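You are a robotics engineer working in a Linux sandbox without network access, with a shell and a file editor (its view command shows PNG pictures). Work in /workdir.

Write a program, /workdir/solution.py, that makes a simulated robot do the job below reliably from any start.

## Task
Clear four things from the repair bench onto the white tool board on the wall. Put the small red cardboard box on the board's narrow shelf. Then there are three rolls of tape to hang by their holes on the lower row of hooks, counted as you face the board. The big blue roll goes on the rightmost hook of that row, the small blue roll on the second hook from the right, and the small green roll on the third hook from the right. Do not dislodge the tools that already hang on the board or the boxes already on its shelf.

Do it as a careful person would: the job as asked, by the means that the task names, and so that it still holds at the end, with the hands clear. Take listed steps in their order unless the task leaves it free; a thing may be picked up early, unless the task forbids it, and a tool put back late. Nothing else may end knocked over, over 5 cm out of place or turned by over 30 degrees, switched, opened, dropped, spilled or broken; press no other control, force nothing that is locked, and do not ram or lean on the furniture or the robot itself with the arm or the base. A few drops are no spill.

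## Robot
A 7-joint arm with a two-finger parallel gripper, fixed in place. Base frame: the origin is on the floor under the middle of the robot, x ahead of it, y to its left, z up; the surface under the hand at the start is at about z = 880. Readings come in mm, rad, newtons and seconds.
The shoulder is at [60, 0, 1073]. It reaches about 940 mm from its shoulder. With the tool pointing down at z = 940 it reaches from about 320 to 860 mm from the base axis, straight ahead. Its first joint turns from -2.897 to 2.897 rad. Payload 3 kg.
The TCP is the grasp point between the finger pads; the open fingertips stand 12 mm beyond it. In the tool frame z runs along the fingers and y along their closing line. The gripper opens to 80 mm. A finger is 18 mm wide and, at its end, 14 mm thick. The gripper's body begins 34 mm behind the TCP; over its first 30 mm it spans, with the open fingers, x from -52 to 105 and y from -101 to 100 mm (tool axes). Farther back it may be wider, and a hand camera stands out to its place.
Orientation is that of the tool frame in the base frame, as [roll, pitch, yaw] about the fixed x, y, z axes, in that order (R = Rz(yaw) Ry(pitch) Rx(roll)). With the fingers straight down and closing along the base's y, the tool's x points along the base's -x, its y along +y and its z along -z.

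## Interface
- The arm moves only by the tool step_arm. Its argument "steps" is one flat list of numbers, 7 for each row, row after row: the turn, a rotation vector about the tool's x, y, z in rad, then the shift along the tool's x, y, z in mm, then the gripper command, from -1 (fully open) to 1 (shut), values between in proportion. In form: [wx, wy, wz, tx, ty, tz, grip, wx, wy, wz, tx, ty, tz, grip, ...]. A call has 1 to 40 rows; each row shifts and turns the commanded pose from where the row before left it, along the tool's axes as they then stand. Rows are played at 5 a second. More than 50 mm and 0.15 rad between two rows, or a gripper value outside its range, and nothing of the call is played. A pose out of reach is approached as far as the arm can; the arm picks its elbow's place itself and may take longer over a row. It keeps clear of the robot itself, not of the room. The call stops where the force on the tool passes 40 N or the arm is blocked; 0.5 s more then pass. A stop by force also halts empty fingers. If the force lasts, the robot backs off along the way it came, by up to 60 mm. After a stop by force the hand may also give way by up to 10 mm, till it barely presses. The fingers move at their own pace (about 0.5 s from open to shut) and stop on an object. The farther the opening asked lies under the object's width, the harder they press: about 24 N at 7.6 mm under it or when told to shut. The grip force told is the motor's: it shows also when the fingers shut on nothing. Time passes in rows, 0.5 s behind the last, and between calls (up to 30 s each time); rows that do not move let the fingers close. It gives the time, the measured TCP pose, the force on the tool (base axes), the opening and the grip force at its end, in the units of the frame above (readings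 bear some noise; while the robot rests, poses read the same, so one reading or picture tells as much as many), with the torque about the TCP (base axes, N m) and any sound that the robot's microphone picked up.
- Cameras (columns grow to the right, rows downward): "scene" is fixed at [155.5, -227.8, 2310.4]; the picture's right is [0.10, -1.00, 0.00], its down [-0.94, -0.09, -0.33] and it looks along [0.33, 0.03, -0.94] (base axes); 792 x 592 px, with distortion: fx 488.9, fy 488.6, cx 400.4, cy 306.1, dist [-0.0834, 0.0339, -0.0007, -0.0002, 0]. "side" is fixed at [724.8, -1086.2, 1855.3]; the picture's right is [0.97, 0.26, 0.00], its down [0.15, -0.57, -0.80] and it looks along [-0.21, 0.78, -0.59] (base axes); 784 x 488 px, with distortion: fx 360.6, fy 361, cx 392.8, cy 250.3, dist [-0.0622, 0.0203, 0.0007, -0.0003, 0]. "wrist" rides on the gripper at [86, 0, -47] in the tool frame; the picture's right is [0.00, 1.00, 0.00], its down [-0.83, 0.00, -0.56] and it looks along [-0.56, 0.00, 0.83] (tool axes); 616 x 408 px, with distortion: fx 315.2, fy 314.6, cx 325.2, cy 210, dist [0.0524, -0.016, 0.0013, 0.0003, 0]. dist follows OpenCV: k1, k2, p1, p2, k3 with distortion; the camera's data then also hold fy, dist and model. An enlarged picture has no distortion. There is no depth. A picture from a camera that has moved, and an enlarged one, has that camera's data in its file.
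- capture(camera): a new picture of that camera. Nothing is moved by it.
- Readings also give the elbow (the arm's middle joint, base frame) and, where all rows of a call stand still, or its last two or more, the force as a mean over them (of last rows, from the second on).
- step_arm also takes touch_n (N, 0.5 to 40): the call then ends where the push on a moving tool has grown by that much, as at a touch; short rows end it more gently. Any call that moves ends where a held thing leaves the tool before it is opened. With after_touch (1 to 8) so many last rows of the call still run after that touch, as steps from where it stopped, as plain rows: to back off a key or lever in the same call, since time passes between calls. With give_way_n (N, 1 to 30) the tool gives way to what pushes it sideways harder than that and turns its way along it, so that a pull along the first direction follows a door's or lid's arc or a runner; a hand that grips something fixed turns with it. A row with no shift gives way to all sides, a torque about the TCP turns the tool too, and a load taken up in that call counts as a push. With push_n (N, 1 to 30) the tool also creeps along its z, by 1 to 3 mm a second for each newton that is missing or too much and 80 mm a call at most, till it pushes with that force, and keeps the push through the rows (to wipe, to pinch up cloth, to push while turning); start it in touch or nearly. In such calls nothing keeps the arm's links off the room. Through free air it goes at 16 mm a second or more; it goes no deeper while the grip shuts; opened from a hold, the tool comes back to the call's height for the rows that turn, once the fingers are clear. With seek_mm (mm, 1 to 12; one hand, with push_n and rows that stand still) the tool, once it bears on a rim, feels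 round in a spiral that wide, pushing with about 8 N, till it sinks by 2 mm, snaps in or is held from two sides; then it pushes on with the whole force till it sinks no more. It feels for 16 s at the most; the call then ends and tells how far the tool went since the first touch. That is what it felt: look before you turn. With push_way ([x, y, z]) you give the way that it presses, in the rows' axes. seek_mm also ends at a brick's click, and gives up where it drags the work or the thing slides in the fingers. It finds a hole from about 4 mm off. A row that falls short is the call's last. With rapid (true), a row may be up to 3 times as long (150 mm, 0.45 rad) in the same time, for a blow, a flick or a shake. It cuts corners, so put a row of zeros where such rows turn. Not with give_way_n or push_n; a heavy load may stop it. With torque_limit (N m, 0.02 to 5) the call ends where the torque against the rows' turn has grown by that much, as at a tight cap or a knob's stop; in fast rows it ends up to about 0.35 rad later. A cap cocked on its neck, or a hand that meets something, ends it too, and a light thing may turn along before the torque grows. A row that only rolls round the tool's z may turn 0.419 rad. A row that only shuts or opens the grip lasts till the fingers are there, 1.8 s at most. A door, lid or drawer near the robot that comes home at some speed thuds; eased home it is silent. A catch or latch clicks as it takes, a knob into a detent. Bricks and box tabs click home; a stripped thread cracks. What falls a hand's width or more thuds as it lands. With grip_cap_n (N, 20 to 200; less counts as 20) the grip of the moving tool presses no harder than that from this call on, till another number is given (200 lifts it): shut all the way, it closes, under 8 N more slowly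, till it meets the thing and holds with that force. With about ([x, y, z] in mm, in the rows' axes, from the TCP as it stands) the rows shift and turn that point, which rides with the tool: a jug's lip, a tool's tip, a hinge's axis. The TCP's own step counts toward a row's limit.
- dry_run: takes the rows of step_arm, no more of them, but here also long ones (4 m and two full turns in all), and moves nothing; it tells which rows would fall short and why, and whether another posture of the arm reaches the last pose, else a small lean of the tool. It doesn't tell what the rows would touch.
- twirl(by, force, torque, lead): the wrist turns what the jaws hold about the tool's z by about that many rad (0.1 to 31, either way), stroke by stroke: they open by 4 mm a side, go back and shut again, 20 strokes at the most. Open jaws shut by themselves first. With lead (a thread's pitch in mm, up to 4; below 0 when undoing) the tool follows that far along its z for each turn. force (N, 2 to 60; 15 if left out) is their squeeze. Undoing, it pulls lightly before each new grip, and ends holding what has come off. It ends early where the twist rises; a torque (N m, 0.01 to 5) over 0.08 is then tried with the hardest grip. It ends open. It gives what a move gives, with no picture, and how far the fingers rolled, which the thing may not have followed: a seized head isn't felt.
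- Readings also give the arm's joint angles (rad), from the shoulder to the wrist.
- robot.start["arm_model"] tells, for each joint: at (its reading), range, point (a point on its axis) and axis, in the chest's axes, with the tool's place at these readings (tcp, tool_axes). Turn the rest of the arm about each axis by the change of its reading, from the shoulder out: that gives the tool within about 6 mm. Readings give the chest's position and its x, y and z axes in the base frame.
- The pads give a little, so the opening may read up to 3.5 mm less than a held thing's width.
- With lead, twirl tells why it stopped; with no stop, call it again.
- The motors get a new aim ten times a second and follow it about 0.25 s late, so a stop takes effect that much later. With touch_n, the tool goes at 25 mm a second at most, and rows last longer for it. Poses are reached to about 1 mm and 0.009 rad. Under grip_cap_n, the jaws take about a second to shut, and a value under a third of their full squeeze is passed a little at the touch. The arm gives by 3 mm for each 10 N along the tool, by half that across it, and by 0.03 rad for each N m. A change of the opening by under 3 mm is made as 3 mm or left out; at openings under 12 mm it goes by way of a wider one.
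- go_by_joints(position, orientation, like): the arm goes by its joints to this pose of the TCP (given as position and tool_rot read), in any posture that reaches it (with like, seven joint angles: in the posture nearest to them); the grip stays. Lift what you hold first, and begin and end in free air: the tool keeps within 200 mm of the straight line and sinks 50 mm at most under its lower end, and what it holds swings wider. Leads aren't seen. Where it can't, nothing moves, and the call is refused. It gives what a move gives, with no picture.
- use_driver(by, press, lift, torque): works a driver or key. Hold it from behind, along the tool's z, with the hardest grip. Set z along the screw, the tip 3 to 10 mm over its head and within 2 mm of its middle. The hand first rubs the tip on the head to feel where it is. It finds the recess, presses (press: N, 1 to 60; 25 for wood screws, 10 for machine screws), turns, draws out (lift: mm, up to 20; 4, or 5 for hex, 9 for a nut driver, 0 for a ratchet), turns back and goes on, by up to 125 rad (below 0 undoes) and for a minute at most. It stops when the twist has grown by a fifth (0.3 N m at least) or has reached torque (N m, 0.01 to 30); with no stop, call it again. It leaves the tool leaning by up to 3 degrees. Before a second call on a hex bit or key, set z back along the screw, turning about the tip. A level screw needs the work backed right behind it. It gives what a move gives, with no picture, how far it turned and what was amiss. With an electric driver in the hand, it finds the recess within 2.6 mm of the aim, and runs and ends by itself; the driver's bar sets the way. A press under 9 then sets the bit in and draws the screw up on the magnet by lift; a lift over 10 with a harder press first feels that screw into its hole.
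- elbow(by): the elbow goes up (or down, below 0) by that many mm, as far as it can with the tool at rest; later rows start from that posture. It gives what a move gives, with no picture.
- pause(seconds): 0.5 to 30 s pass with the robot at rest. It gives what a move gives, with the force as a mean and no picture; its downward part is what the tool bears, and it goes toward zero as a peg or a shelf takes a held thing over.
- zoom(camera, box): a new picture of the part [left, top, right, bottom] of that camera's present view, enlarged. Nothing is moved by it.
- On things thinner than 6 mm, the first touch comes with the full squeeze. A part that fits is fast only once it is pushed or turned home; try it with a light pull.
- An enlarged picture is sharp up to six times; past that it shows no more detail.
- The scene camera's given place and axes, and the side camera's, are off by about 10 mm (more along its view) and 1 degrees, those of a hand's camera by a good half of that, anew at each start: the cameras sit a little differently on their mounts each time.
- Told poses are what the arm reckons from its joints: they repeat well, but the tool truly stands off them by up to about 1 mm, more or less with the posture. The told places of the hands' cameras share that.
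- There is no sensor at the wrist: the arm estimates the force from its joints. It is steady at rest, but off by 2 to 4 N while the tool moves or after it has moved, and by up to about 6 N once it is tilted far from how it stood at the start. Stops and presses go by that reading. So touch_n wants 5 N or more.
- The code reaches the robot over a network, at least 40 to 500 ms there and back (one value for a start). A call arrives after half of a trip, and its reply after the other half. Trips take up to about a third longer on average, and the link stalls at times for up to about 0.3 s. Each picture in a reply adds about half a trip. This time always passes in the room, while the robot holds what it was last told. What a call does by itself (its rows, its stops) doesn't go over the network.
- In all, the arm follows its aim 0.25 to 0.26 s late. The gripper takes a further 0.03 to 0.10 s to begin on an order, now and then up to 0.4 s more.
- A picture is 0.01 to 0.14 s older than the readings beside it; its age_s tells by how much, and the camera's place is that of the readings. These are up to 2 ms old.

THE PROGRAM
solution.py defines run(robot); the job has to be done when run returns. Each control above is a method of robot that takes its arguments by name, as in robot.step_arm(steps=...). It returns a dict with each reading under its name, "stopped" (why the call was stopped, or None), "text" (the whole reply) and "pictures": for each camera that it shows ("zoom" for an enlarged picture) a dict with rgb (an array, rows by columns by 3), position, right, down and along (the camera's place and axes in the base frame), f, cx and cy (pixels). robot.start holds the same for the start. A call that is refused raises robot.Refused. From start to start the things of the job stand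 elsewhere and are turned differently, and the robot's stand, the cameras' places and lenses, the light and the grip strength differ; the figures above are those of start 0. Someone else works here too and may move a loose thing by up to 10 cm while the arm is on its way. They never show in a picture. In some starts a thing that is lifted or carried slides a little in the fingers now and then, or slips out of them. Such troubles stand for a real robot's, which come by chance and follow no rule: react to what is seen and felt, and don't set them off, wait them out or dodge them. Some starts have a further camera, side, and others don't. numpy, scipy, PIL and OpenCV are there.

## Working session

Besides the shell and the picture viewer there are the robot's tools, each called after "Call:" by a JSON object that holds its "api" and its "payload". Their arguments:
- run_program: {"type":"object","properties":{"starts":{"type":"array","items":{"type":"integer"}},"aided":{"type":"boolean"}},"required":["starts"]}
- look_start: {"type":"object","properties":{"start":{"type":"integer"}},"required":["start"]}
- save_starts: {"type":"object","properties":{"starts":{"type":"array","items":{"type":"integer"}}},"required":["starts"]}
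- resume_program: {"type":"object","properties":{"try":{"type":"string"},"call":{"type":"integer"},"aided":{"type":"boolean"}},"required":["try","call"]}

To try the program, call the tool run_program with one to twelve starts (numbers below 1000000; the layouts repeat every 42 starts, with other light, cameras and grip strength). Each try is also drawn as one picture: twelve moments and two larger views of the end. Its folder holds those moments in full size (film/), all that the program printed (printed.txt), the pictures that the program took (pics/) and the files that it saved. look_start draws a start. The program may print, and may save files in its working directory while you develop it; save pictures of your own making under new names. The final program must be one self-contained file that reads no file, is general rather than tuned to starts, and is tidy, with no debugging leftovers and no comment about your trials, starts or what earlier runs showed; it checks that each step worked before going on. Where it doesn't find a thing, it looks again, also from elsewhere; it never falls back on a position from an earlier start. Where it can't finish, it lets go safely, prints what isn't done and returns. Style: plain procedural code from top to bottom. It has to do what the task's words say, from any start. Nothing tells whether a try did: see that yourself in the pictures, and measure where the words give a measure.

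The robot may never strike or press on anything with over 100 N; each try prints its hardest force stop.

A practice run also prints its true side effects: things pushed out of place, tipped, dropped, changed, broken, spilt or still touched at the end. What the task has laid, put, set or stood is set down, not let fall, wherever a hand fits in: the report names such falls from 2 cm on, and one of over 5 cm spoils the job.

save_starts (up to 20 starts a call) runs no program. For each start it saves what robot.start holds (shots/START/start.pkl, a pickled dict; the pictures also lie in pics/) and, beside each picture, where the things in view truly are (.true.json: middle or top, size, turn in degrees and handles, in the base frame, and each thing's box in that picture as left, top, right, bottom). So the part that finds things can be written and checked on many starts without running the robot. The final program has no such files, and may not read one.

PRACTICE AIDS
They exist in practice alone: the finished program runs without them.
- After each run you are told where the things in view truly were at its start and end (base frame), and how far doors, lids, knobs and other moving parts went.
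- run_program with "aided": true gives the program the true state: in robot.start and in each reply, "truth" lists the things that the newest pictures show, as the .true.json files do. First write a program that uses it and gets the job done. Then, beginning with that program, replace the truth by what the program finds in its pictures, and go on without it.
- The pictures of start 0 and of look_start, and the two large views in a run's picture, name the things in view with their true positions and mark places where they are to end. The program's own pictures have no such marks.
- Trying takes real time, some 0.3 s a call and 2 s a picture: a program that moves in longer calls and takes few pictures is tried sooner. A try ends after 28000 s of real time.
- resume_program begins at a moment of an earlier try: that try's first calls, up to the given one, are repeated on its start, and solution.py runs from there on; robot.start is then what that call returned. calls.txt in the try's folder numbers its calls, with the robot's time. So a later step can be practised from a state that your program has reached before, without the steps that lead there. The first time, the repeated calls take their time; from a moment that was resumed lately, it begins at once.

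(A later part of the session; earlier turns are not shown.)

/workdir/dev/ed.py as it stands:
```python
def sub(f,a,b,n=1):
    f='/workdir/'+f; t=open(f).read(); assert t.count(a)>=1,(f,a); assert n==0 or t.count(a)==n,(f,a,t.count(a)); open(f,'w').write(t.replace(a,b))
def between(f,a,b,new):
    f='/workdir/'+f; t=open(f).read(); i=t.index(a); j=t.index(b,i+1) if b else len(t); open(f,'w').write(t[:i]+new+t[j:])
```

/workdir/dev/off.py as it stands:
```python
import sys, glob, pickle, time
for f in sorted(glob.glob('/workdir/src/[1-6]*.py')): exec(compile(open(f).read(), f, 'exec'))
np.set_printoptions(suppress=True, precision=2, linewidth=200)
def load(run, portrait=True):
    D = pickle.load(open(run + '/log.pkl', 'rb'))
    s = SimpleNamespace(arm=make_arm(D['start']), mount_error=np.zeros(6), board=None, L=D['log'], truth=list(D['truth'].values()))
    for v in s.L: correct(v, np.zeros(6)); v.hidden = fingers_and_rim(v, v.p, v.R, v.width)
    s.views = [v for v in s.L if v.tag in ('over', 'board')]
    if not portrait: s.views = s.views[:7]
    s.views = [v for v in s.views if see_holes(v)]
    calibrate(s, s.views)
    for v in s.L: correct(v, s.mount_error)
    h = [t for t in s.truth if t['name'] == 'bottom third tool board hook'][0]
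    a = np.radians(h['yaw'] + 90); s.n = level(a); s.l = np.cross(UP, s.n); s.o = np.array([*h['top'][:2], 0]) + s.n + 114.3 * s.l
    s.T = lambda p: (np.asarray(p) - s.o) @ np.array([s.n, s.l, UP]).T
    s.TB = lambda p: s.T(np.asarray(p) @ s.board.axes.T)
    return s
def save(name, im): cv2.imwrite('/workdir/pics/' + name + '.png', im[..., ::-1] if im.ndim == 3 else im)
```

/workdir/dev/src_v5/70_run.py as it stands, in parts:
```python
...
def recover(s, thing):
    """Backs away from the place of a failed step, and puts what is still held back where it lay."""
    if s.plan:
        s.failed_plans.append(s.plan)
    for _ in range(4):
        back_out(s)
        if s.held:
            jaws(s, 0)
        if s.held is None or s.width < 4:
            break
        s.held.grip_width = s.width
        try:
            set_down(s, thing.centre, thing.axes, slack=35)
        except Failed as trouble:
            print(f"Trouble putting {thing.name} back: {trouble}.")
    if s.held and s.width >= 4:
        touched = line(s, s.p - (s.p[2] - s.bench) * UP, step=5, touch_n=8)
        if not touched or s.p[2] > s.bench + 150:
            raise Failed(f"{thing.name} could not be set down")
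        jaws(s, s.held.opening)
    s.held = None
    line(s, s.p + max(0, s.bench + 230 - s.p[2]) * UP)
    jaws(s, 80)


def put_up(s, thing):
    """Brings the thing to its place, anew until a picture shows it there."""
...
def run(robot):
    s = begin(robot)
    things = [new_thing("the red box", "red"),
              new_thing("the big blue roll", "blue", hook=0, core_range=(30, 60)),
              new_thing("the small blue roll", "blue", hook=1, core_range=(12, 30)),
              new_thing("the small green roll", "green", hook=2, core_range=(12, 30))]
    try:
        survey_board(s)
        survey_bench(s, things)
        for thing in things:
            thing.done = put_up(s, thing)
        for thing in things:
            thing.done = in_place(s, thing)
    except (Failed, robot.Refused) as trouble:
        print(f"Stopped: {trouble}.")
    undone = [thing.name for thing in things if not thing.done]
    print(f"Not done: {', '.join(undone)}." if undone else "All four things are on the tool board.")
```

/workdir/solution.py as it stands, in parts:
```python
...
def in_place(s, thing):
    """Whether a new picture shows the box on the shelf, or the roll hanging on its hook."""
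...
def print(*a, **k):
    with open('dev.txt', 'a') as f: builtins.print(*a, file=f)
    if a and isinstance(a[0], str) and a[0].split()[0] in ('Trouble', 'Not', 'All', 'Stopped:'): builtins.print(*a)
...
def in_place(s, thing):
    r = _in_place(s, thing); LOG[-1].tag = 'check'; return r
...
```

Call:
{"api": "run_program", "payload": {"starts": [69,68,67,182,175,179,170,176], "aided": true}}

```text
start 69: the program ran to its end; ended at 385 s after 271 calls; force stops 0; side effects: none; picture: runs/024_start69/film.png
truly, at the start (base frame, mm): fret wire box middle [501.0, 103.0, 900.0], turned -61.0 degrees; tool board shelf top [528.0, 712.0, 1308.0], turned -45.0 degrees; insulating tape middle [368.0, 113.0, 889.0], turned 135.0 degrees; bottom second tool board hook top [447.0, 792.0, 1503.0], turned -45.0 degrees; insulating tape middle [445.0, 35.0, 889.0], turned 135.0 degrees; bottom third tool board hook top [608.0, 630.0, 1503.0], turned -45.0 degrees; masking tape middle [615.0, -78.0, 892.0], turned 135.0 degrees; bottom right tool board hook top [783.0, 446.0, 1503.0], turned -45.0 degrees; soldering station switch middle [598.0, 198.0, 917.0], turned to -18.0 degrees (shut -18.0, open 18.0); clamped jack plug middle [684.0, 94.0, 921.0], turned -45.0 degrees; iron temperature knob middle [563.0, 237.0, 915.0], turned to -0.0 degrees (shut -135.0, open 135.0); boxed valve middle [950.0, 207.0, 1480.0], turned -45.0 degrees; soldering station middle [589.0, 292.0, 922.0], turned -45.0 degrees
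truly, at the end (base frame, mm): fret wire box middle [650.0, 572.0, 1328.0], turned 135.0 degrees; tool board shelf top [528.0, 712.0, 1308.0], turned -45.0 degrees; insulating tape middle [457.0, 803.0, 1485.0], turned 129.0 degrees; bottom second tool board hook top [447.0, 792.0, 1503.0], turned -45.0 degrees; insulating tape middle [603.0, 626.0, 1486.0], turned -51.0 degrees; bottom third tool board hook top [608.0, 630.0, 1503.0], turned -45.0 degrees; masking tape middle [778.0, 440.0, 1467.0], turned 132.0 degrees; bottom right tool board hook top [783.0, 446.0, 1503.0], turned -45.0 degrees; flat screwdriver middle [415.0, 867.0, 1607.0], turned 1.0 degrees; screw box middle [491.0, 749.0, 1330.0], turned -42.0 degrees; screw box middle [542.0, 698.0, 1330.0], turned -48.0 degrees; sleeving box middle [422.0, 818.0, 1323.0], turned -44.0 degrees; nut driver middle [683.0, 597.0, 1599.0], turned -120.0 degrees; rubber mallet middle [260.0, 965.0, 1556.0], turned -136.0 degrees
truly, parts that move: soldering station switch turns from -18 (shut) to 18 (open) degrees: -18 at the start, -18 to -18 on the way, -18 at the end; iron temperature knob turns from -135 (shut) to 135 (open) degrees: -0 at the start, -0 to -0 on the way, -0 at the end; low e tuning peg turns from 0 (shut) to 360 (open) degrees: -0 at the start, -0 to -0 on the way, -0 at the end; a string tuning peg turns from 0 (shut) to 360 (open) degrees: -0 at the start, -0 to -0 on the way, -0 at the end; high e tuning peg turns from 0 (shut) to 360 (open) degrees: 0 at the start, 0 to 0 on the way, 0 at the end; b string tuning peg turns from 0 (shut) to 360 (open) degrees: 0 at the start, 0 to 0 on the way, 0 at the end; d string tuning peg turns from 0 (shut) to 360 (open) degrees: -0 at the start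, -0 to -0 on the way, -0 at the end; g string tuning peg turns from 0 (shut) to 360 (open) degrees: 0 at the start, 0 to 0 on the way, 0 at the end
Trouble with the small blue roll: it slipped out of the fingers.
Trouble with the small blue roll: it is no longer where it was.
All four things are on the tool board.

start 68: the program ran to its end; ended at 236 s after 173 calls; force stops 0; side effects: none; picture: runs/024_start68/film.png
truly, at the start (base frame, mm): fret wire box middle [472.0, 104.0, 900.0], turned 97.0 degrees; tool board shelf top [457.0, 712.0, 1308.0], turned -45.0 degrees; insulating tape middle [297.0, 113.0, 889.0], turned 135.0 degrees; bottom second tool board hook top [376.0, 792.0, 1503.0], turned -45.0 degrees; insulating tape middle [375.0, 35.0, 889.0], turned 135.0 degrees; bottom third tool board hook top [537.0, 630.0, 1503.0], turned -45.0 degrees; masking tape middle [544.0, -78.0, 892.0], turned 135.0 degrees; bottom right tool board hook top [712.0, 446.0, 1503.0], turned -45.0 degrees; boxed valve middle [879.0, 207.0, 1480.0], turned -45.0 degrees; boxed valve middle [901.0, 185.0, 1480.0], turned -45.0 degrees; soldering station switch middle [528.0, 198.0, 917.0], turned to -18.0 degrees (shut -18.0, open 18.0); boxed valve middle [922.0, 162.0, 1480.0], turned -45.0 degrees; clamped jack plug middle [613.0, 94.0, 921.0], turned -45.0 degrees; iron temperature knob middle [492.0, 237.0, 915.0], turned to -0.0 degrees (shut -135.0, open 135.0); boxed valve middle [949.0, 144.0, 1480.0], turned -45.0 degrees; soldering station middle [518.0, 292.0, 922.0], turned -45.0 degrees
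truly, at the end (base frame, mm): fret wire box middle [577.0, 574.0, 1328.0], turned 135.0 degrees; tool board shelf top [457.0, 712.0, 1308.0], turned -45.0 degrees; insulating tape middle [372.0, 788.0, 1487.0], turned -42.0 degrees; bottom second tool board hook top [376.0, 792.0, 1503.0], turned -45.0 degrees; insulating tape middle [533.0, 626.0, 1487.0], turned -56.0 degrees; bottom third tool board hook top [537.0, 630.0, 1503.0], turned -45.0 degrees; masking tape middle [706.0, 441.0, 1467.0], turned 136.0 degrees; bottom right tool board hook top [712.0, 446.0, 1503.0], turned -45.0 degrees; flat screwdriver middle [344.0, 867.0, 1607.0], turned 1.0 degrees; screw box middle [421.0, 749.0, 1330.0], turned -42.0 degrees; screw box middle [472.0, 698.0, 1330.0], turned -48.0 degrees; sleeving box middle [351.0, 818.0, 1323.0], turned -44.0 degrees; nut driver middle [612.0, 597.0, 1599.0], turned -120.0 degrees; rubber mallet middle [189.0, 965.0, 1556.0], turned -136.0 degrees
truly, parts that move: soldering station switch turns from -18 (shut) to 18 (open) degrees: -18 at the start, -18 to -18 on the way, -18 at the end; iron temperature knob turns from -135 (shut) to 135 (open) degrees: -0 at the start, -0 to -0 on the way, -0 at the end; low e tuning peg turns from 0 (shut) to 360 (open) degrees: -0 at the start, -0 to -0 on the way, -0 at the end; a string tuning peg turns from 0 (shut) to 360 (open) degrees: -0 at the start, -0 to -0 on the way, -0 at the end; high e tuning peg turns from 0 (shut) to 360 (open) degrees: 0 at the start, 0 to 0 on the way, 0 at the end; d string tuning peg turns from 0 (shut) to 360 (open) degrees: -0 at the start, -0 to -0 on the way, -0 at the end; b string tuning peg turns from 0 (shut) to 360 (open) degrees: 0 at the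 start, 0 to 0 on the way, 0 at the end; g string tuning peg turns from 0 (shut) to 360 (open) degrees: 0 at the start, 0 to 0 on the way, 0 at the end
All four things are on the tool board.

start 67: the program ran to its end; ended at 254 s after 173 calls; force stops 0; side effects: none; picture: runs/024_start67/film.png
truly, at the start (base frame, mm): fret wire box middle [442.0, 93.0, 900.0], turned -22.0 degrees; tool board shelf top [457.0, 712.0, 1308.0], turned -45.0 degrees; insulating tape middle [297.0, 113.0, 889.0], turned 135.0 degrees; bottom second tool board hook top [376.0, 792.0, 1503.0], turned -45.0 degrees; insulating tape middle [375.0, 35.0, 889.0], turned 135.0 degrees; bottom third tool board hook top [537.0, 630.0, 1503.0], turned -45.0 degrees; masking tape middle [544.0, -78.0, 892.0], turned 135.0 degrees; bottom right tool board hook top [712.0, 446.0, 1503.0], turned -45.0 degrees; spare knob middle [894.0, 191.0, 1212.0], turned -23.0 degrees; spare knob middle [920.0, 165.0, 1212.0], turned -73.0 degrees; boxed valve middle [879.0, 207.0, 1480.0], turned -45.0 degrees; spare knob middle [920.0, 218.0, 1212.0], turned 169.0 degrees; boxed valve middle [901.0, 185.0, 1480.0], turned -45.0 degrees; soldering station switch middle [528.0, 198.0, 917.0], turned to -18.0 degrees (shut -18.0, open 18.0); boxed valve middle [922.0, 162.0, 1480.0], turned -45.0 degrees; spare knob middle [946.0, 192.0, 1212.0], turned -116.0 degrees
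truly, at the end (base frame, mm): fret wire box middle [580.0, 574.0, 1328.0], turned 135.0 degrees; tool board shelf top [457.0, 712.0, 1308.0], turned -45.0 degrees; insulating tape middle [373.0, 789.0, 1487.0], turned -42.0 degrees; bottom second tool board hook top [376.0, 792.0, 1503.0], turned -45.0 degrees; insulating tape middle [534.0, 627.0, 1487.0], turned -59.0 degrees; bottom third tool board hook top [537.0, 630.0, 1503.0], turned -45.0 degrees; masking tape middle [708.0, 442.0, 1467.0], turned 136.0 degrees; bottom right tool board hook top [712.0, 446.0, 1503.0], turned -45.0 degrees; flat screwdriver middle [344.0, 867.0, 1607.0], turned 1.0 degrees; screw box middle [421.0, 749.0, 1330.0], turned -42.0 degrees; screw box middle [472.0, 698.0, 1330.0], turned -48.0 degrees; sleeving box middle [351.0, 818.0, 1323.0], turned -44.0 degrees; nut driver middle [612.0, 597.0, 1599.0], turned -120.0 degrees; rubber mallet middle [189.0, 965.0, 1556.0], turned -136.0 degrees
truly, parts that move: soldering station switch turns from -18 (shut) to 18 (open) degrees: -18 at the start, -18 to -18 on the way, -18 at the end; low e tuning peg turns from 0 (shut) to 360 (open) degrees: -0 at the start, -0 to -0 on the way, -0 at the end; a string tuning peg turns from 0 (shut) to 360 (open) degrees: -0 at the start, -0 to -0 on the way, -0 at the end; high e tuning peg turns from 0 (shut) to 360 (open) degrees: 0 at the start, 0 to 0 on the way, 0 at the end; d string tuning peg turns from 0 (shut) to 360 (open) degrees: -0 at the start, -0 to -0 on the way, -0 at the end; b string tuning peg turns from 0 (shut) to 360 (open) degrees: 0 at the start, 0 to 0 on the way, 0 at the end; g string tuning peg turns from 0 (shut) to 360 (open) degrees: 0 at the start, 0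 to 0 on the way, 0 at the end; high e guitar string turns from -1 (shut) to 1 (open) degrees: 0 at the start, 0 to 0 on the way, 0 at the end
All four things are on the tool board.

start 182: the program ran to its end; ended at 384 s after 276 calls; force stops 0; side effects: none; picture: runs/024_start182/film.png
truly, at the start (base frame, mm): fret wire box middle [516.0, 109.0, 900.0], turned -46.0 degrees; tool board shelf top [528.0, 712.0, 1308.0], turned -45.0 degrees; insulating tape middle [368.0, 113.0, 889.0], turned 135.0 degrees; bottom second tool board hook top [447.0, 792.0, 1503.0], turned -45.0 degrees; insulating tape middle [445.0, 35.0, 889.0], turned 135.0 degrees; bottom third tool board hook top [608.0, 630.0, 1503.0], turned -45.0 degrees; masking tape middle [615.0, -78.0, 892.0], turned 135.0 degrees; bottom right tool board hook top [783.0, 446.0, 1503.0], turned -45.0 degrees; soldering station switch middle [598.0, 198.0, 917.0], turned to -18.0 degrees (shut -18.0, open 18.0); clamped jack plug middle [684.0, 94.0, 921.0], turned -45.0 degrees; spare knob middle [965.0, 191.0, 1212.0], turned -23.0 degrees; iron temperature knob middle [563.0, 237.0, 915.0], turned to -0.0 degrees (shut -135.0, open 135.0); boxed valve middle [950.0, 207.0, 1480.0], turned -45.0 degrees; spare knob middle [990.0, 165.0, 1212.0], turned -73.0 degrees; soldering station middle [589.0, 292.0, 922.0], turned -45.0 degrees
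truly, at the end (base frame, mm): fret wire box middle [651.0, 573.0, 1328.0], turned -45.0 degrees; tool board shelf top [528.0, 712.0, 1308.0], turned -45.0 degrees; insulating tape middle [461.0, 807.0, 1485.0], turned 142.0 degrees; bottom second tool board hook top [447.0, 792.0, 1503.0], turned -45.0 degrees; insulating tape middle [603.0, 625.0, 1486.0], turned 137.0 degrees; bottom third tool board hook top [608.0, 630.0, 1503.0], turned -45.0 degrees; masking tape middle [776.0, 438.0, 1468.0], turned 132.0 degrees; bottom right tool board hook top [783.0, 446.0, 1503.0], turned -45.0 degrees; flat screwdriver middle [415.0, 867.0, 1607.0], turned 1.0 degrees; screw box middle [491.0, 749.0, 1330.0], turned -42.0 degrees; screw box middle [542.0, 698.0, 1330.0], turned -48.0 degrees; sleeving box middle [422.0, 818.0, 1323.0], turned -44.0 degrees; nut driver middle [683.0, 597.0, 1599.0], turned -120.0 degrees; rubber mallet middle [260.0, 965.0, 1556.0], turned -136.0 degrees
truly, parts that move: soldering station switch turns from -18 (shut) to 18 (open) degrees: -18 at the start, -18 to -18 on the way, -18 at the end; iron temperature knob turns from -135 (shut) to 135 (open) degrees: -0 at the start, -0 to -0 on the way, -0 at the end; low e tuning peg turns from 0 (shut) to 360 (open) degrees: -0 at the start, -0 to -0 on the way, -0 at the end; a string tuning peg turns from 0 (shut) to 360 (open) degrees: -0 at the start, -0 to -0 on the way, -0 at the end; high e tuning peg turns from 0 (shut) to 360 (open) degrees: 0 at the start, 0 to 0 on the way, 0 at the end; d string tuning peg turns from 0 (shut) to 360 (open) degrees: -0 at the start, -0 to -0 on the way, -0 at the end; g string tuning peg turns from 0 (shut) to 360 (open) degrees: 0 at the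 start, 0 to 0 on the way, 0 at the end; high e guitar string turns from -1 (shut) to 1 (open) degrees: 0 at the start, 0 to 0 on the way, 0 at the end
Trouble with the red box: it slipped out of the fingers.
Trouble with the small blue roll: it slipped out of the fingers.
All four things are on the tool board.

start 175: the program ran to its end; ended at 381 s after 271 calls; force stops 0; side effects: none; picture: runs/024_start175/film.png
truly, at the start (base frame, mm): fret wire box middle [377.0, 221.0, 900.0], turned 16.0 degrees; tool board shelf top [457.0, 783.0, 1308.0], turned -45.0 degrees; insulating tape middle [297.0, 184.0, 889.0], turned 135.0 degrees; bottom second tool board hook top [376.0, 863.0, 1503.0], turned -45.0 degrees; insulating tape middle [375.0, 106.0, 889.0], turned 135.0 degrees; bottom third tool board hook top [537.0, 701.0, 1503.0], turned -45.0 degrees; masking tape middle [544.0, -7.0, 892.0], turned 135.0 degrees; bottom right tool board hook top [712.0, 517.0, 1503.0], turned -45.0 degrees; valve heater switch middle [669.0, -109.0, 972.0], turned to -18.0 degrees (shut -18.0, open 18.0); valve type dial middle [728.0, -170.0, 969.0], turned to -50.0 degrees (shut -50.0, open 50.0); solvent dish middle [628.0, -192.0, 889.0], turned -45.0 degrees; valve test button middle [799.0, -240.0, 963.0], slid to -0.0 (shut 0.0, open 3.0); valve tester middle [778.0, -141.0, 927.0], turned -45.0 degrees
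truly, at the end (base frame, mm): fret wire box middle [576.0, 646.0, 1328.0], turned -43.0 degrees; tool board shelf top [457.0, 783.0, 1308.0], turned -45.0 degrees; insulating tape middle [394.0, 881.0, 1485.0], turned 124.0 degrees; bottom second tool board hook top [376.0, 863.0, 1503.0], turned -45.0 degrees; insulating tape middle [535.0, 699.0, 1486.0], turned 137.0 degrees; bottom third tool board hook top [537.0, 701.0, 1503.0], turned -45.0 degrees; masking tape middle [703.0, 507.0, 1468.0], turned 134.0 degrees; bottom right tool board hook top [712.0, 517.0, 1503.0], turned -45.0 degrees; flat screwdriver middle [344.0, 938.0, 1607.0], turned 1.0 degrees; screw box middle [421.0, 820.0, 1330.0], turned -42.0 degrees; screw box middle [472.0, 769.0, 1330.0], turned -48.0 degrees; sleeving box middle [351.0, 889.0, 1323.0], turned -44.0 degrees; nut driver middle [612.0, 668.0, 1599.0], turned -120.0 degrees; rubber mallet middle [189.0, 1036.0, 1556.0], turned -136.0 degrees
truly, parts that move: valve heater switch turns from -18 (shut) to 18 (open) degrees: -18 at the start, -18 to -18 on the way, -18 at the end; valve type dial turns from -50 (shut) to 50 (open) degrees: -50 at the start, -50 to -50 on the way, -50 at the end; valve test button slides from 0 (shut) to 3 (open) mm: -0 at the start, -0 to -0 on the way, -0 at the end; low e tuning peg turns from 0 (shut) to 360 (open) degrees: -0 at the start, -0 to -0 on the way, -0 at the end; a string tuning peg turns from 0 (shut) to 360 (open) degrees: -0 at the start, -0 to -0 on the way, -0 at the end; d string tuning peg turns from 0 (shut) to 360 (open) degrees: -0 at the start, -0 to -0 on the way, -0 at the end; high e tuning peg turns from 0 (shut) to 360 (open) degrees: 0 at the start, 0 to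 0 on the way, 0 at the end; g string tuning peg turns from 0 (shut) to 360 (open) degrees: 0 at the start, 0 to 0 on the way, 0 at the end
Trouble with the red box: it slipped out of the fingers.
Trouble with the big blue roll: it is no longer where it was.
All four things are on the tool board.

start 179: the program ran to its end; ended at 522 s after 296 calls; force stops 0; side effects: none; picture: runs/024_start179/film.png
truly, at the start (base frame, mm): fret wire box middle [435.0, 186.0, 900.0], turned 36.0 degrees; tool board shelf top [457.0, 783.0, 1308.0], turned -45.0 degrees; insulating tape middle [297.0, 184.0, 889.0], turned 135.0 degrees; bottom second tool board hook top [376.0, 863.0, 1503.0], turned -45.0 degrees; insulating tape middle [375.0, 106.0, 889.0], turned 135.0 degrees; bottom third tool board hook top [537.0, 701.0, 1503.0], turned -45.0 degrees; masking tape middle [544.0, -7.0, 892.0], turned 135.0 degrees; bottom right tool board hook top [712.0, 517.0, 1503.0], turned -45.0 degrees; valve heater switch middle [669.0, -109.0, 972.0], turned to -18.0 degrees (shut -18.0, open 18.0); valve type dial middle [728.0, -170.0, 969.0], turned to -50.0 degrees (shut -50.0, open 50.0); solvent dish middle [628.0, -192.0, 889.0], turned -45.0 degrees; valve test button middle [799.0, -240.0, 963.0], slid to -0.0 (shut 0.0, open 3.0); valve tester middle [778.0, -141.0, 927.0], turned -45.0 degrees
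truly, at the end (base frame, mm): fret wire box middle [578.0, 644.0, 1328.0], turned -45.0 degrees; tool board shelf top [457.0, 783.0, 1308.0], turned -45.0 degrees; insulating tape middle [380.0, 867.0, 1486.0], turned -48.0 degrees; bottom second tool board hook top [376.0, 863.0, 1503.0], turned -45.0 degrees; insulating tape middle [534.0, 697.0, 1487.0], turned -64.0 degrees; bottom third tool board hook top [537.0, 701.0, 1503.0], turned -45.0 degrees; masking tape middle [706.0, 511.0, 1467.0], turned 134.0 degrees; bottom right tool board hook top [712.0, 517.0, 1503.0], turned -45.0 degrees; flat screwdriver middle [344.0, 938.0, 1607.0], turned 1.0 degrees; screw box middle [421.0, 820.0, 1330.0], turned -42.0 degrees; screw box middle [472.0, 769.0, 1330.0], turned -48.0 degrees; sleeving box middle [351.0, 889.0, 1323.0], turned -44.0 degrees; nut driver middle [612.0, 668.0, 1599.0], turned -120.0 degrees; rubber mallet middle [189.0, 1036.0, 1556.0], turned -136.0 degrees
truly, parts that move: valve heater switch turns from -18 (shut) to 18 (open) degrees: -18 at the start, -18 to -18 on the way, -18 at the end; valve type dial turns from -50 (shut) to 50 (open) degrees: -50 at the start, -50 to -50 on the way, -50 at the end; valve test button slides from 0 (shut) to 3 (open) mm: -0 at the start, -0 to -0 on the way, -0 at the end; low e tuning peg turns from 0 (shut) to 360 (open) degrees: -0 at the start, -0 to -0 on the way, -0 at the end; a string tuning peg turns from 0 (shut) to 360 (open) degrees: -0 at the start, -0 to -0 on the way, -0 at the end; d string tuning peg turns from 0 (shut) to 360 (open) degrees: -0 at the start, -0 to -0 on the way, -0 at the end; high e tuning peg turns from 0 (shut) to 360 (open) degrees: 0 at the start, 0 to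 0 on the way, 0 at the end; g string tuning peg turns from 0 (shut) to 360 (open) degrees: 0 at the start, 0 to 0 on the way, 0 at the end
Trouble with the red box: it slipped out of the fingers.
Trouble with the red box: it slipped out of the fingers.
Trouble with the small blue roll: it is no longer where it was.
All four things are on the tool board.

start 170: the program ran to its end; ended at 285 s after 193 calls; force stops 0; side effects: none; picture: runs/024_start170/film.png
truly, at the start (base frame, mm): fret wire box middle [394.0, -286.0, 900.0], turned 173.0 degrees; tool board shelf top [827.0, 80.0, 1308.0], turned -90.0 degrees; insulating tape middle [290.0, -230.0, 889.0], turned 90.0 degrees; bottom second tool board hook top [826.0, 194.0, 1503.0], turned -90.0 degrees; insulating tape middle [290.0, -340.0, 889.0], turned 90.0 degrees; bottom third tool board hook top [826.0, -34.0, 1503.0], turned -90.0 degrees; masking tape middle [330.0, -540.0, 892.0], turned 90.0 degrees; bottom right tool board hook top [819.0, -288.0, 1503.0], turned -90.0 degrees; screw box middle [827.0, 60.0, 1330.0], turned -93.0 degrees; d string tuning peg middle [520.0, -55.0, 979.0], turned to -0.0 degrees (shut 0.0, open 360.0); a string tuning peg middle [520.0, -15.0, 979.0], turned to -0.0 degrees (shut 0.0, open 360.0); low e tuning peg middle [520.0, 25.0, 979.0], turned to -0.0 degrees (shut 0.0, open 360.0); screw box middle [827.0, 132.0, 1330.0], turned -87.0 degrees; g string tuning peg middle [400.0, -55.0, 979.0], turned to 0.0 degrees (shut 0.0, open 360.0); b string tuning peg middle [400.0, -15.0, 979.0], turned to 0.0 degrees (shut 0.0, open 360.0); soldering iron middle [568.0, -197.0, 929.0], turned 0.0 degrees
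truly, at the end (base frame, mm): fret wire box middle [820.0, -104.0, 1328.0], turned 90.0 degrees; tool board shelf top [827.0, 80.0, 1308.0], turned -90.0 degrees; insulating tape middle [819.0, 194.0, 1486.0], turned 95.0 degrees; bottom second tool board hook top [826.0, 194.0, 1503.0], turned -90.0 degrees; insulating tape middle [821.0, -34.0, 1486.0], turned 5.0 degrees; bottom third tool board hook top [826.0, -34.0, 1503.0], turned -90.0 degrees; masking tape middle [806.0, -288.0, 1469.0], turned 45.0 degrees; bottom right tool board hook top [819.0, -288.0, 1503.0], turned -90.0 degrees; flat screwdriver middle [856.0, 270.0, 1607.0], turned -44.0 degrees; screw box middle [827.0, 132.0, 1330.0], turned -87.0 degrees; sleeving box middle [827.0, 230.0, 1323.0], turned -89.0 degrees; screw box middle [827.0, 60.0, 1330.0], turned -93.0 degrees; rubber mallet middle [816.0, 448.0, 1556.0], turned 179.0 degrees; nut driver middle [855.0, -111.0, 1599.0], turned -165.0 degrees
truly, parts that move: d string tuning peg turns from 0 (shut) to 360 (open) degrees: -0 at the start, -0 to -0 on the way, -0 at the end; a string tuning peg turns from 0 (shut) to 360 (open) degrees: -0 at the start, -0 to -0 on the way, -0 at the end; low e tuning peg turns from 0 (shut) to 360 (open) degrees: -0 at the start, -0 to -0 on the way, -0 at the end; g string tuning peg turns from 0 (shut) to 360 (open) degrees: 0 at the start, 0 to 0 on the way, 0 at the end; b string tuning peg turns from 0 (shut) to 360 (open) degrees: 0 at the start, 0 to 0 on the way, 0 at the end; low e guitar string turns from -1 (shut) to 1 (open) degrees: 0 at the start, 0 to 0 on the way, 0 at the end; a guitar string turns from -1 (shut) to 1 (open) degrees: 0 at the start, 0 to 0 on the way, 0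 at the end; high e guitar string turns from -1 (shut) to 1 (open) degrees: 0 at the start, 0 to 0 on the way, 0 at the end
Trouble with the big blue roll: it is no longer where it was.
All four things are on the tool board.

start 176: the program ran to its end; ended at 283 s after 171 calls; force stops 1, the hardest at 40 N; side effects: none; picture: runs/024_start176/film.png
truly, at the start (base frame, mm): fret wire box middle [399.0, -272.0, 900.0], turned 134.0 degrees; tool board shelf top [827.0, 130.0, 1308.0], turned -90.0 degrees; insulating tape middle [290.0, -180.0, 889.0], turned 90.0 degrees; bottom second tool board hook top [826.0, 244.0, 1503.0], turned -90.0 degrees; insulating tape middle [290.0, -290.0, 889.0], turned 90.0 degrees; bottom third tool board hook top [826.0, 16.0, 1503.0], turned -90.0 degrees; masking tape middle [330.0, -490.0, 892.0], turned 90.0 degrees; bottom right tool board hook top [819.0, -238.0, 1503.0], turned -90.0 degrees; screw box middle [827.0, 110.0, 1330.0], turned -93.0 degrees; d string tuning peg middle [520.0, -5.0, 979.0], turned to -0.0 degrees (shut 0.0, open 360.0); a string tuning peg middle [520.0, 35.0, 979.0], turned to -0.0 degrees (shut 0.0, open 360.0); low e tuning peg middle [520.0, 75.0, 979.0], turned to -0.0 degrees (shut 0.0, open 360.0); screw box middle [827.0, 182.0, 1330.0], turned -87.0 degrees; g string tuning peg middle [400.0, -5.0, 979.0], turned to 0.0 degrees (shut 0.0, open 360.0); soldering iron middle [568.0, -147.0, 929.0], turned 0.0 degrees; b string tuning peg middle [400.0, 35.0, 979.0], turned to 0.0 degrees (shut 0.0, open 360.0)
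truly, at the end (base frame, mm): fret wire box middle [818.0, -54.0, 1328.0], turned -91.0 degrees; tool board shelf top [827.0, 130.0, 1308.0], turned -90.0 degrees; insulating tape middle [818.0, 244.0, 1486.0], turned 0.0 degrees; bottom second tool board hook top [826.0, 244.0, 1503.0], turned -90.0 degrees; insulating tape middle [819.0, 16.0, 1486.0], turned 93.0 degrees; bottom third tool board hook top [826.0, 16.0, 1503.0], turned -90.0 degrees; masking tape middle [810.0, -238.0, 1468.0], turned 92.0 degrees; bottom right tool board hook top [819.0, -238.0, 1503.0], turned -90.0 degrees; flat screwdriver middle [856.0, 320.0, 1607.0], turned -44.0 degrees; screw box middle [827.0, 182.0, 1330.0], turned -87.0 degrees; screw box middle [827.0, 110.0, 1330.0], turned -93.0 degrees; sleeving box middle [827.0, 280.0, 1323.0], turned -89.0 degrees; nut driver middle [855.0, -61.0, 1599.0], turned -165.0 degrees; rubber mallet middle [816.0, 498.0, 1556.0], turned 179.0 degrees
truly, parts that move: d string tuning peg turns from 0 (shut) to 360 (open) degrees: -0 at the start, -0 to -0 on the way, -0 at the end; a string tuning peg turns from 0 (shut) to 360 (open) degrees: -0 at the start, -0 to -0 on the way, -0 at the end; low e tuning peg turns from 0 (shut) to 360 (open) degrees: -0 at the start, -0 to -0 on the way, -0 at the end; g string tuning peg turns from 0 (shut) to 360 (open) degrees: 0 at the start, 0 to 0 on the way, 0 at the end; b string tuning peg turns from 0 (shut) to 360 (open) degrees: 0 at the start, 0 to 0 on the way, 0 at the end; high e tuning peg turns from 0 (shut) to 360 (open) degrees: 0 at the start, 0 to 0 on the way, 0 at the end; high e guitar string turns from -1 (shut) to 1 (open) degrees: 0 at the start, 0 to 0 on the way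, 0 at the end; b guitar string turns from -1 (shut) to 1 (open) degrees: 0 at the start, 0 to 0 on the way, 0 at the end
All four things are on the tool board.
```

```bash
cd /workdir; cat > dev/brief.sh <<'E'
#!/bin/bash
for d in "$@"; do echo "== $d"; grep -v -E '^the |grasp cost|^All|^real|^shelf|refused' runs/$d/dev.txt | sed -e 's/the force on the tool changed by as much as was asked; the commanded pose now lies on the row.s line, as far along as the tool got/touch/' -e 's/; the commanded pose is now the measured one//' -e 's/stopped in row [0-9]*: //' -e 's/  */ /g' | grep -v -E '^ line off.*(the force on|the held thi)' | awk '/let go/{print " let go",$4,$5,$6,$7; next}{print}' | cut -c1-170; done
E
chmod +x dev/brief.sh; dev/brief.sh 024_start176 024_start69 024_start182 024_start175 024_start179 024_start67 024_start68 024_start170
```

```text
== 024_start176
 stop: the force on the tool passed its limit at 40 N (the readings are from after the stop) [ 400. -269. 914.] [ 0.8 0.8 -0.7] w 38.7
 in hand 22 [ 0.2 0. -2.5] -1.5 [-0.6 0. 10.8] err [ 0.2 0.1 -3. ]
 let go [ 797.2 -53.8 1339.4]
 let go [ 810.4 -236. 1469.3]
 let go [ 819. 17.6 1486.9]
 let go [ 817.8 245. 1487.3]
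== 024_start69
 let go [ 636.1 557.4 1339.1]
 let go [ 778.9 440.4 1468.5]
 stop: the held thing left the tool [ 445. 34. 1070.] [-1.4 1.5 -0.6] w 26.3
Trouble with the small blue roll: it slipped out of the fingers.
Trouble with the small blue roll: it is no longer where it was.
 let go [ 604. 625.6 1487.4]
 in hand 81 [-0.1 0. 4.8] 0.0 [ 0.7 0. 10.2] err [-0.1 -0.1 -0.5]
 stop: touch [ 503. -106. 900.] [ 0.1 -0.6 -0.6] w 59.4
 let go [ 502.5 -105.5 890.1]
 go [ 314. 633. 1567.] [ 0.1 0.5 1.3 1.4 -0.8 -0.4 1.6] [ 0.1 0.7 1.7 1.5 -0.2 -0.4 0.8] gap 217 low 1286 
 in hand 90 [-0.5 0. 5.5] 0.0 [ 0.4 0. 32.4] err [-0.4 0.4 -0. ]
 stop: touch [ 419. 731. 1491.] [-0.3 6.4 0.8] w 18.4
 line off [ 1.1 0.5 -2.3] [ 0.7 1.3 2. 0.8 -1.1 0.1 0.7] [ 1.1 4.4 -0.7] 
 let go [ 425.6 769.2 1503.9]
== 024_start182
 go [ 550. 258. 1387.] [ 1.3 -0.6 -0.7 2.1 0.8 0.6 -1.2] [ 1.7 -0.9 -1. 2.1 0. 0.4 -0.7] gap 344 low 1297 
 stop: the held thing left the tool [ 507. 118. 1066.] [-0.1 0.7 -0.9] w 0.0
Trouble with the red box: it slipped out of the fingers.
 let go [ 636.1 559.6 1339.4]
 let go [ 776.4 438.9 1469.4]
 stop: the held thing left the tool [ 444. 37. 1027.] [ 0.3 1.1 -1.2] w 0.0
Trouble with the small blue roll: it slipped out of the fingers.
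 let go [ 602.7 624.8 1488.4]
 in hand 82 [1.7 0. 3.6] 0.0 [2.2 0. 9.2] err [ 1. -0.4 -1.2]
 stop: touch [ 505. -105. 900.] [0.6 1.9 1.5] w 59.6
 let go [ 502.8 -104.7 890.3]
 go [ 312. 633. 1568.] [ 0.1 0.5 1.3 1.4 -0.7 -0.4 1.5] [ 0.1 0.7 1.7 1.5 -0.2 -0.4 0.8] gap 219 low 1284 
 in hand 91 [5. 0. 2.8] 0.0 [ 4.7 0. 29.9] err [0.6 0.3 0.2]
 stop: touch [ 423. 733. 1494.] [ 2. -0.1 6.1] w 18.6
 let go [ 423.2 768.6 1506.1]
== 024_start175
 stop: the held thing left the tool [ 364. 218. 1031.] [ 2.4 1.6 -0.5] w 0.0
Trouble with the red box: it slipped out of the fingers.
 in hand 31 [-0.5 0. -6.8] -3.1 [-14.5 0. 2.4] err [-0.6 -0.3 -2.8]
 in hand 32 [ 1.6 0. -3. ] 4.8 [-12.9 0. -0.6] err [ 1.3 0.2 -5.6]
 in hand 33 [0. 0. 0.] 0.0 [-12.9 0. -0.6] err [ 0.4 -0.6 -6.3]
 line off [-0.9 -0.6 3.2] [ 0.9 0.5 -0. 0.9 0.1 0.9 1.6] [0.1 2.5 5. ] 
 let go [ 561.3 625.7 1347.7]
 line off [ 2.7 2.2 -0.3] [ 0.9 0.5 -0. 0.9 0.1 1. 1.6] [0.5 1.4 0.2] 
Trouble with the big blue roll: it is no longer where it was.
 in hand 51 [0.7 0. 2.4] 0.0 [ 0.6 -47.1 7.4] err [-0.5 -0.5 0.7]
 let go [ 705.8 509.3 1468.7]
 let go [ 534.9 698. 1486.
 stop: touch [ 504. -105. 895.] [0.2 1.1 0.4] w 61.0
 let go [ 503.9 -105.1 889.5]
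 go [ 228. 692. 1555.] [ 0.5 0.3 1.1 1.2 2. 0.2 -1. ] [ 0.3 0.8 1.6 1.4 -0.2 -0.3 0.6] gap 275 low 1137 
 stop: touch [ 335. 800. 1484.] [-1.1 5.6 5.5] w 18.2
 line off [ 2.3 -0.2 -1.2] [ 1. 1. 1.4 0.5 0.3 0.2 -0.1] [-2.4 0.4 0.6] 
 let go [ 354.1 833.4 1502.3]
== 024_start179
 stop: the held thing left the tool [ 434. 187. 1059.] [-1.8 -0.8 -1.2] w 0.0
Trouble with the red box: it slipped out of the fingers.
 stop: the held thing left the tool [ 446. 181. 1030.] [-1.1 -0.1 0.8] w 0.0
Trouble with the red box: it slipped out of the fingers.
 let go [ 565.8 630. 1338.8]
 let go [ 706.4 511.9 1470.
Trouble with the small blue roll: it is no longer where it was.
 let go [ 533.5 697.6 1487.1]
 stop: touch [ 505. -104. 897.] [-0.4 0.4 1.6] w 60.9
 let go [ 504.5 -103.7 890.7]
 go [ 228. 691. 1555.] [ 0.5 0.3 1.1 1.2 2. 0.2 -1. ] [ 0.3 0.8 1.6 1.4 -0.2 -0.3 0.6] gap 274 low 1136 
 in hand 99 [-3. 0. 1.4] 0.0 [-21.6 0. 36.1] err [-1.6 0.8 2.1]
 in hand 101 [ 4.8 0. -0.2] 0.0 [-16.8 0. 35.8] err [0.6 0.4 1.5]
 stop: touch [ 339. 800. 1485.] [ 0.6 -0.9 5.9] w 18.0
 let go [ 352.4 833.4 1503.8]
== 024_start67
 let go [ 567.7 561.6 1339.6]
 let go [ 708.2 441.8 1468.6]
 let go [ 534.1 626.7 1487.6]
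 let go [ 372.8 789.8 1487.4]
== 024_start68
 let go [ 567. 561.7 1338.3]
 let go [ 708.2 441.2 1469.4]
 in hand 48 [ 2.4 0. -1.5] 0.0 [1.5 0. 4.3] err [1.2 0.8 0.4]
 let go [ 533.8 626.2 1486.5]
 let go [ 372.2 789.1 1486.9]
== 024_start170
 stop: touch [ 795. -93. 1352.] [ 0.7 -0.2 0.5] w 39.1
 let go [ 802.7 -105.1 1342.6]
Trouble with the big blue roll: it is no longer where it was.
 let go [ 808.6 -286.9 1469.5]
 let go [ 821.4 -35.2 1487.2]
 let go [ 819.7 193.6 1487.3]
```

```bash
cd /workdir; sed -n 1,4p runs/024_start176/dev.txt | cut -c1-200; grep -n -B6 -A4 -i 'passed its limit\|40 N' runs/024_start176/calls.txt | cut -c1-220 | head -30; sed -n 38,52p runs/024_start176/calls.txt | cut -c1-200; grep -A3 '^the red' runs/024_start175/dev.txt | cut -c1-120; python dev/hand.py runs/024_start176 20,21,22 3; cp pics/m0.png pics/m1.png;  python dev/hand.py runs/024_start175 28,29,30,31,32,33 3; python - <<'E'
import cv2,numpy as np
a=cv2.imread('/workdir/pics/m1.png'); b=cv2.imread('/workdir/pics/m0.png'); cv2.imwrite('/workdir/pics/m0.png',cv2.resize(np.vstack([a,b]),None,fx=0.8,fy=0.8,interpolation=cv2.INTER_AREA))
E
```

```text
shelf 96.0 1299.1 [-133, 79] hooks [[91.8, -235.9, 1520.1, 1500.6, 22.5], [80.3, 17.2, 1520.1, 1500.1, 0.0], [81.4, 245.5, 1520.1, 1500.1, 0.0]] edge 221.0
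the red box [ 399.6 -270.   900.8] [89.  39.8 39.4] bench 881.0999999999999 tops 2550
   grasp cost 245 [ 0.  0. 12.] pitch 0
      stop: stopped in row 1: the force on the tool passed its limit at 40 N (the readings are from after the stop); the commanded pose is now the measured one [ 400. -269.  914.] [ 0.8  0.8 -0.7] w 3
38 57.5 s step_arm
39 59.9 s step_arm
40 60.1 s capture
41 62.0 s step_arm
42 62.3 s capture
43 65.4 s step_arm
44 66.5 s step_arm
45 66.7 s capture
46 69.5 s step_arm
47 73.1 s go_by_joints
48 73.4 s capture
49 75.7 s step_arm
50 76.0 s capture
51 77.9 s step_arm
52 78.2 s capture
the red box [376.4 222.4 900.7] [89.8 40.2 39.6] bench 880.9000000000001 tops 2829
   grasp cost 159 [14.  0.  9.] pitch 12
      stop: stopped in row 5: the held thing left the tool; the commanded pose is now the measured one [ 364.  218. 1031
   line off [  -0.6   -0.5 -111.9] [ 0.7 -0.4 -0.1  2.5  0.   1.2 -2.8] [ 2.4  1.6 -0.5] stopped in row 5: the held thi
--
the red box [355.2 222.9 906.2] [86.4 39.8 50.6] bench 880.9000000000001 tops 2564
   grasp cost 152 [-14.   0.   9.] pitch 12
   in hand 31 [-0.5  0.  -6.8] -3.1 [-14.5   0.    2.4] err [-0.6 -0.3 -2.8]
   in hand 32 [ 1.6  0.  -3. ] 4.8 [-12.9   0.   -0.6] err [ 1.3  0.2 -5.6]
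[20, 21, 22]
[28, 29, 30, 31, 32, 33]
```

View /workdir/pics/m0.png

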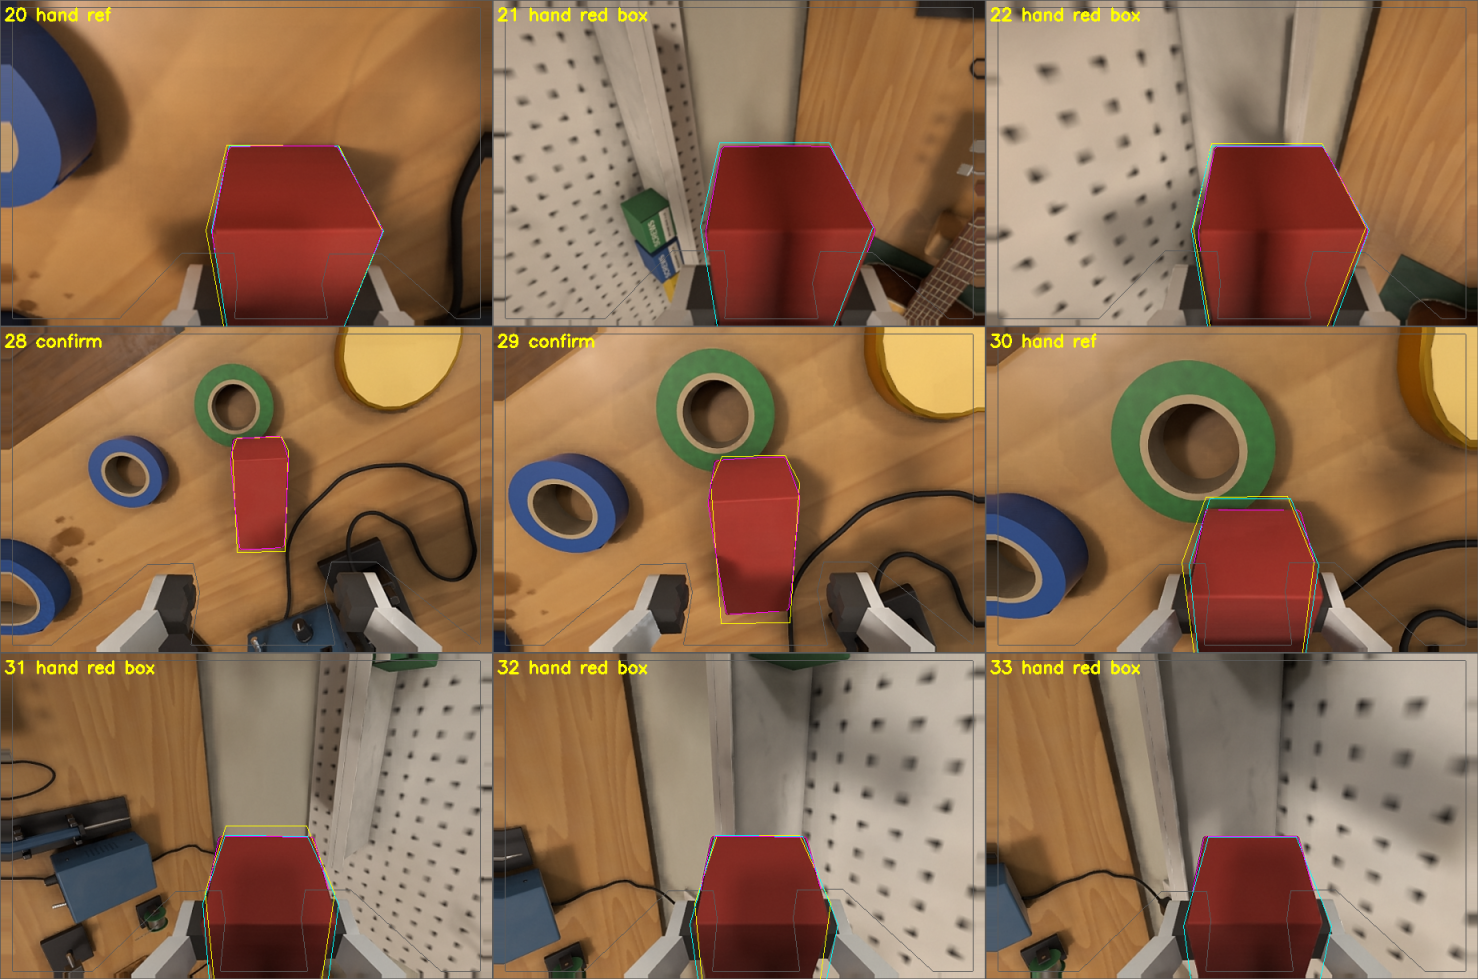

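```bash
cd /workdir; cp -r src dev/src_v6; python - <<'E'
exec(open('/workdir/dev/ed.py').read())
f='src/70_run.py'
sub(f,'''        except Failed as trouble:
            print(f"Trouble with''','''        except (Failed, s.robot.Refused) as trouble:
            print(f"Trouble with''')
sub(f,'''        for thing in things:
            thing.done = in_place(s, thing)
''','''        for thing in things:    # a later step may have disturbed it
            thing.done = in_place(s, thing) or (thing.done and put_up(s, thing))
''')
E
./build.sh final; awk 'length>120{print FNR": "length}' solution.py; grep -n -E 'open\(|pickle|truth|import |print\(' solution.py; python - <<'E'
import ast,re
src=open('/workdir/solution.py').read(); tree=ast.parse(src)
names=[n.name for n in tree.body if isinstance(n,(ast.FunctionDef,ast.ClassDef))]
print('dupes',{n for n in names if names.count(n)>1})
for n in tree.body:
    if isinstance(n,ast.Assign): names+= [x.id for t in n.targets for x in ast.walk(t) if isinstance(x,ast.Name)]
loads=[x.id for x in ast.walk(tree) if isinstance(x,ast.Name) and isinstance(x.ctx,ast.Load)]
print('unused globals',[n for n in names if n not in loads])
for f in ast.walk(tree):
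    if isinstance(f,ast.FunctionDef):
        st={x.id for x in ast.walk(f) if isinstance(x,ast.Name) and isinstance(x.ctx,ast.Store)}|{a.arg for a in f.args.args}
        ld={x.id for x in ast.walk(f) if isinstance(x,ast.Name) and isinstance(x.ctx,ast.Load)}
        if st-ld-{'_'}: print(f.name,'unused',st-ld-{'_'})
print(re.findall(r'\n\n\n\n+.*',src)); print([m for m in re.findall(r'[^\n]\n\n?(?:def |# ----).*',src)])
E
grep -n '#' solution.py | grep -v -- '-----' | cut -c1-170; tail -32 solution.py
```

```text
1332 solution.py
2:from itertools import combinations, product
3:from types import SimpleNamespace
5:import cv2
6:import numpy as np
7:from scipy import ndimage
8:from scipy.optimize import least_squares
9:from scipy.spatial import cKDTree
10:from scipy.spatial.transform import Rotation
1292:            print(f"Trouble putting {thing.name} back: {trouble}.")
1309:            print(f"Trouble with {thing.name}: {trouble}.")
1330:        print(f"Stopped: {trouble}.")
1332:    print(f"Not done: {', '.join(undone)}." if undone else "All four things are on the tool board.")
dupes set()
unused globals ['run']
[]
['y\n\ndef unit(v):', 'm\n\ndef make_arm(start):', 'a\n\ndef camera_axes(picture):', 'd\n\ndef dark_spots(view):', 'h\n\ndef log_colour(s, view, blur):', 's\n\ndef new_thing(name, colour, hook=None, core_range=None):', 'n\n\ndef new_plan(cost, poses, swivel=0, **details):', 'f\n\ndef shelf_place(s, box):', 'k\n\ndef sag(roll, hook):', 'g\n\ndef in_place(s, thing):', 'b\n\ndef recover(s, thing):']
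14:REACH = 719.0                       # shoulder to wrist with the arm stretched out
15:WRIST_BACK, WRIST_SIDE = 207, 88    # from the TCP to the wrist, along the tool and across it
16:WALL_GAP = 270                      # kept between the wall and the wrist's axes in free travel
17:HAND = np.array([[0, 0, 50], [105, 0, -34], [-52, 101, -34], [-52, -101, -34]])    # its outermost points
18:MAST = np.array([-165, 185])        # where the robot's own mast stands
19:PITCH = 25.4                        # standard spacing of the holes in a pegboard
20:ATTEMPTS = 8                        # for each thing
494:    # The shelf is where no line of sight to a hole passes through its level.
863:        if scatter(found) > 25 and thing.size is not None:    # it may have slipped and fallen onto something
896:    if held.roll and held.grip_width > held.size[0]:    # held across, its glossy flanks mirror what is near
916:    swing = 0 if s.held.roll else 0.05    # only the box has the length to swing between the pads
1021:    if thing.centre @ s.board.inward < s.edge + 25:    # it is not carried over the bench's edge
1327:        for thing in things:    # a later step may have disturbed it


def put_up(s, thing):
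    """Brings the thing to its place, anew until a picture shows it there."""
    for _ in range(ATTEMPTS):
        try:
            (hang if thing.roll else shelve)(s, thing)
        except (Failed, s.robot.Refused) as trouble:
            print(f"Trouble with {thing.name}: {trouble}.")
            recover(s, thing)
        if in_place(s, thing):
            return True
    return False


def run(robot):
    s = begin(robot)
    things = [new_thing("the red box", "red"),
              new_thing("the big blue roll", "blue", hook=0, core_range=(30, 60)),
              new_thing("the small blue roll", "blue", hook=1, core_range=(12, 30)),
              new_thing("the small green roll", "green", hook=2, core_range=(12, 30))]
    try:
        survey_board(s)
        survey_bench(s, things)
        for thing in things:
            thing.done = put_up(s, thing)
        for thing in things:    # a later step may have disturbed it
            thing.done = in_place(s, thing) or (thing.done and put_up(s, thing))
    except (Failed, robot.Refused) as trouble:
        print(f"Stopped: {trouble}.")
    undone = [thing.name for thing in things if not thing.done]
    print(f"Not done: {', '.join(undone)}." if undone else "All four things are on the tool board.")
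```

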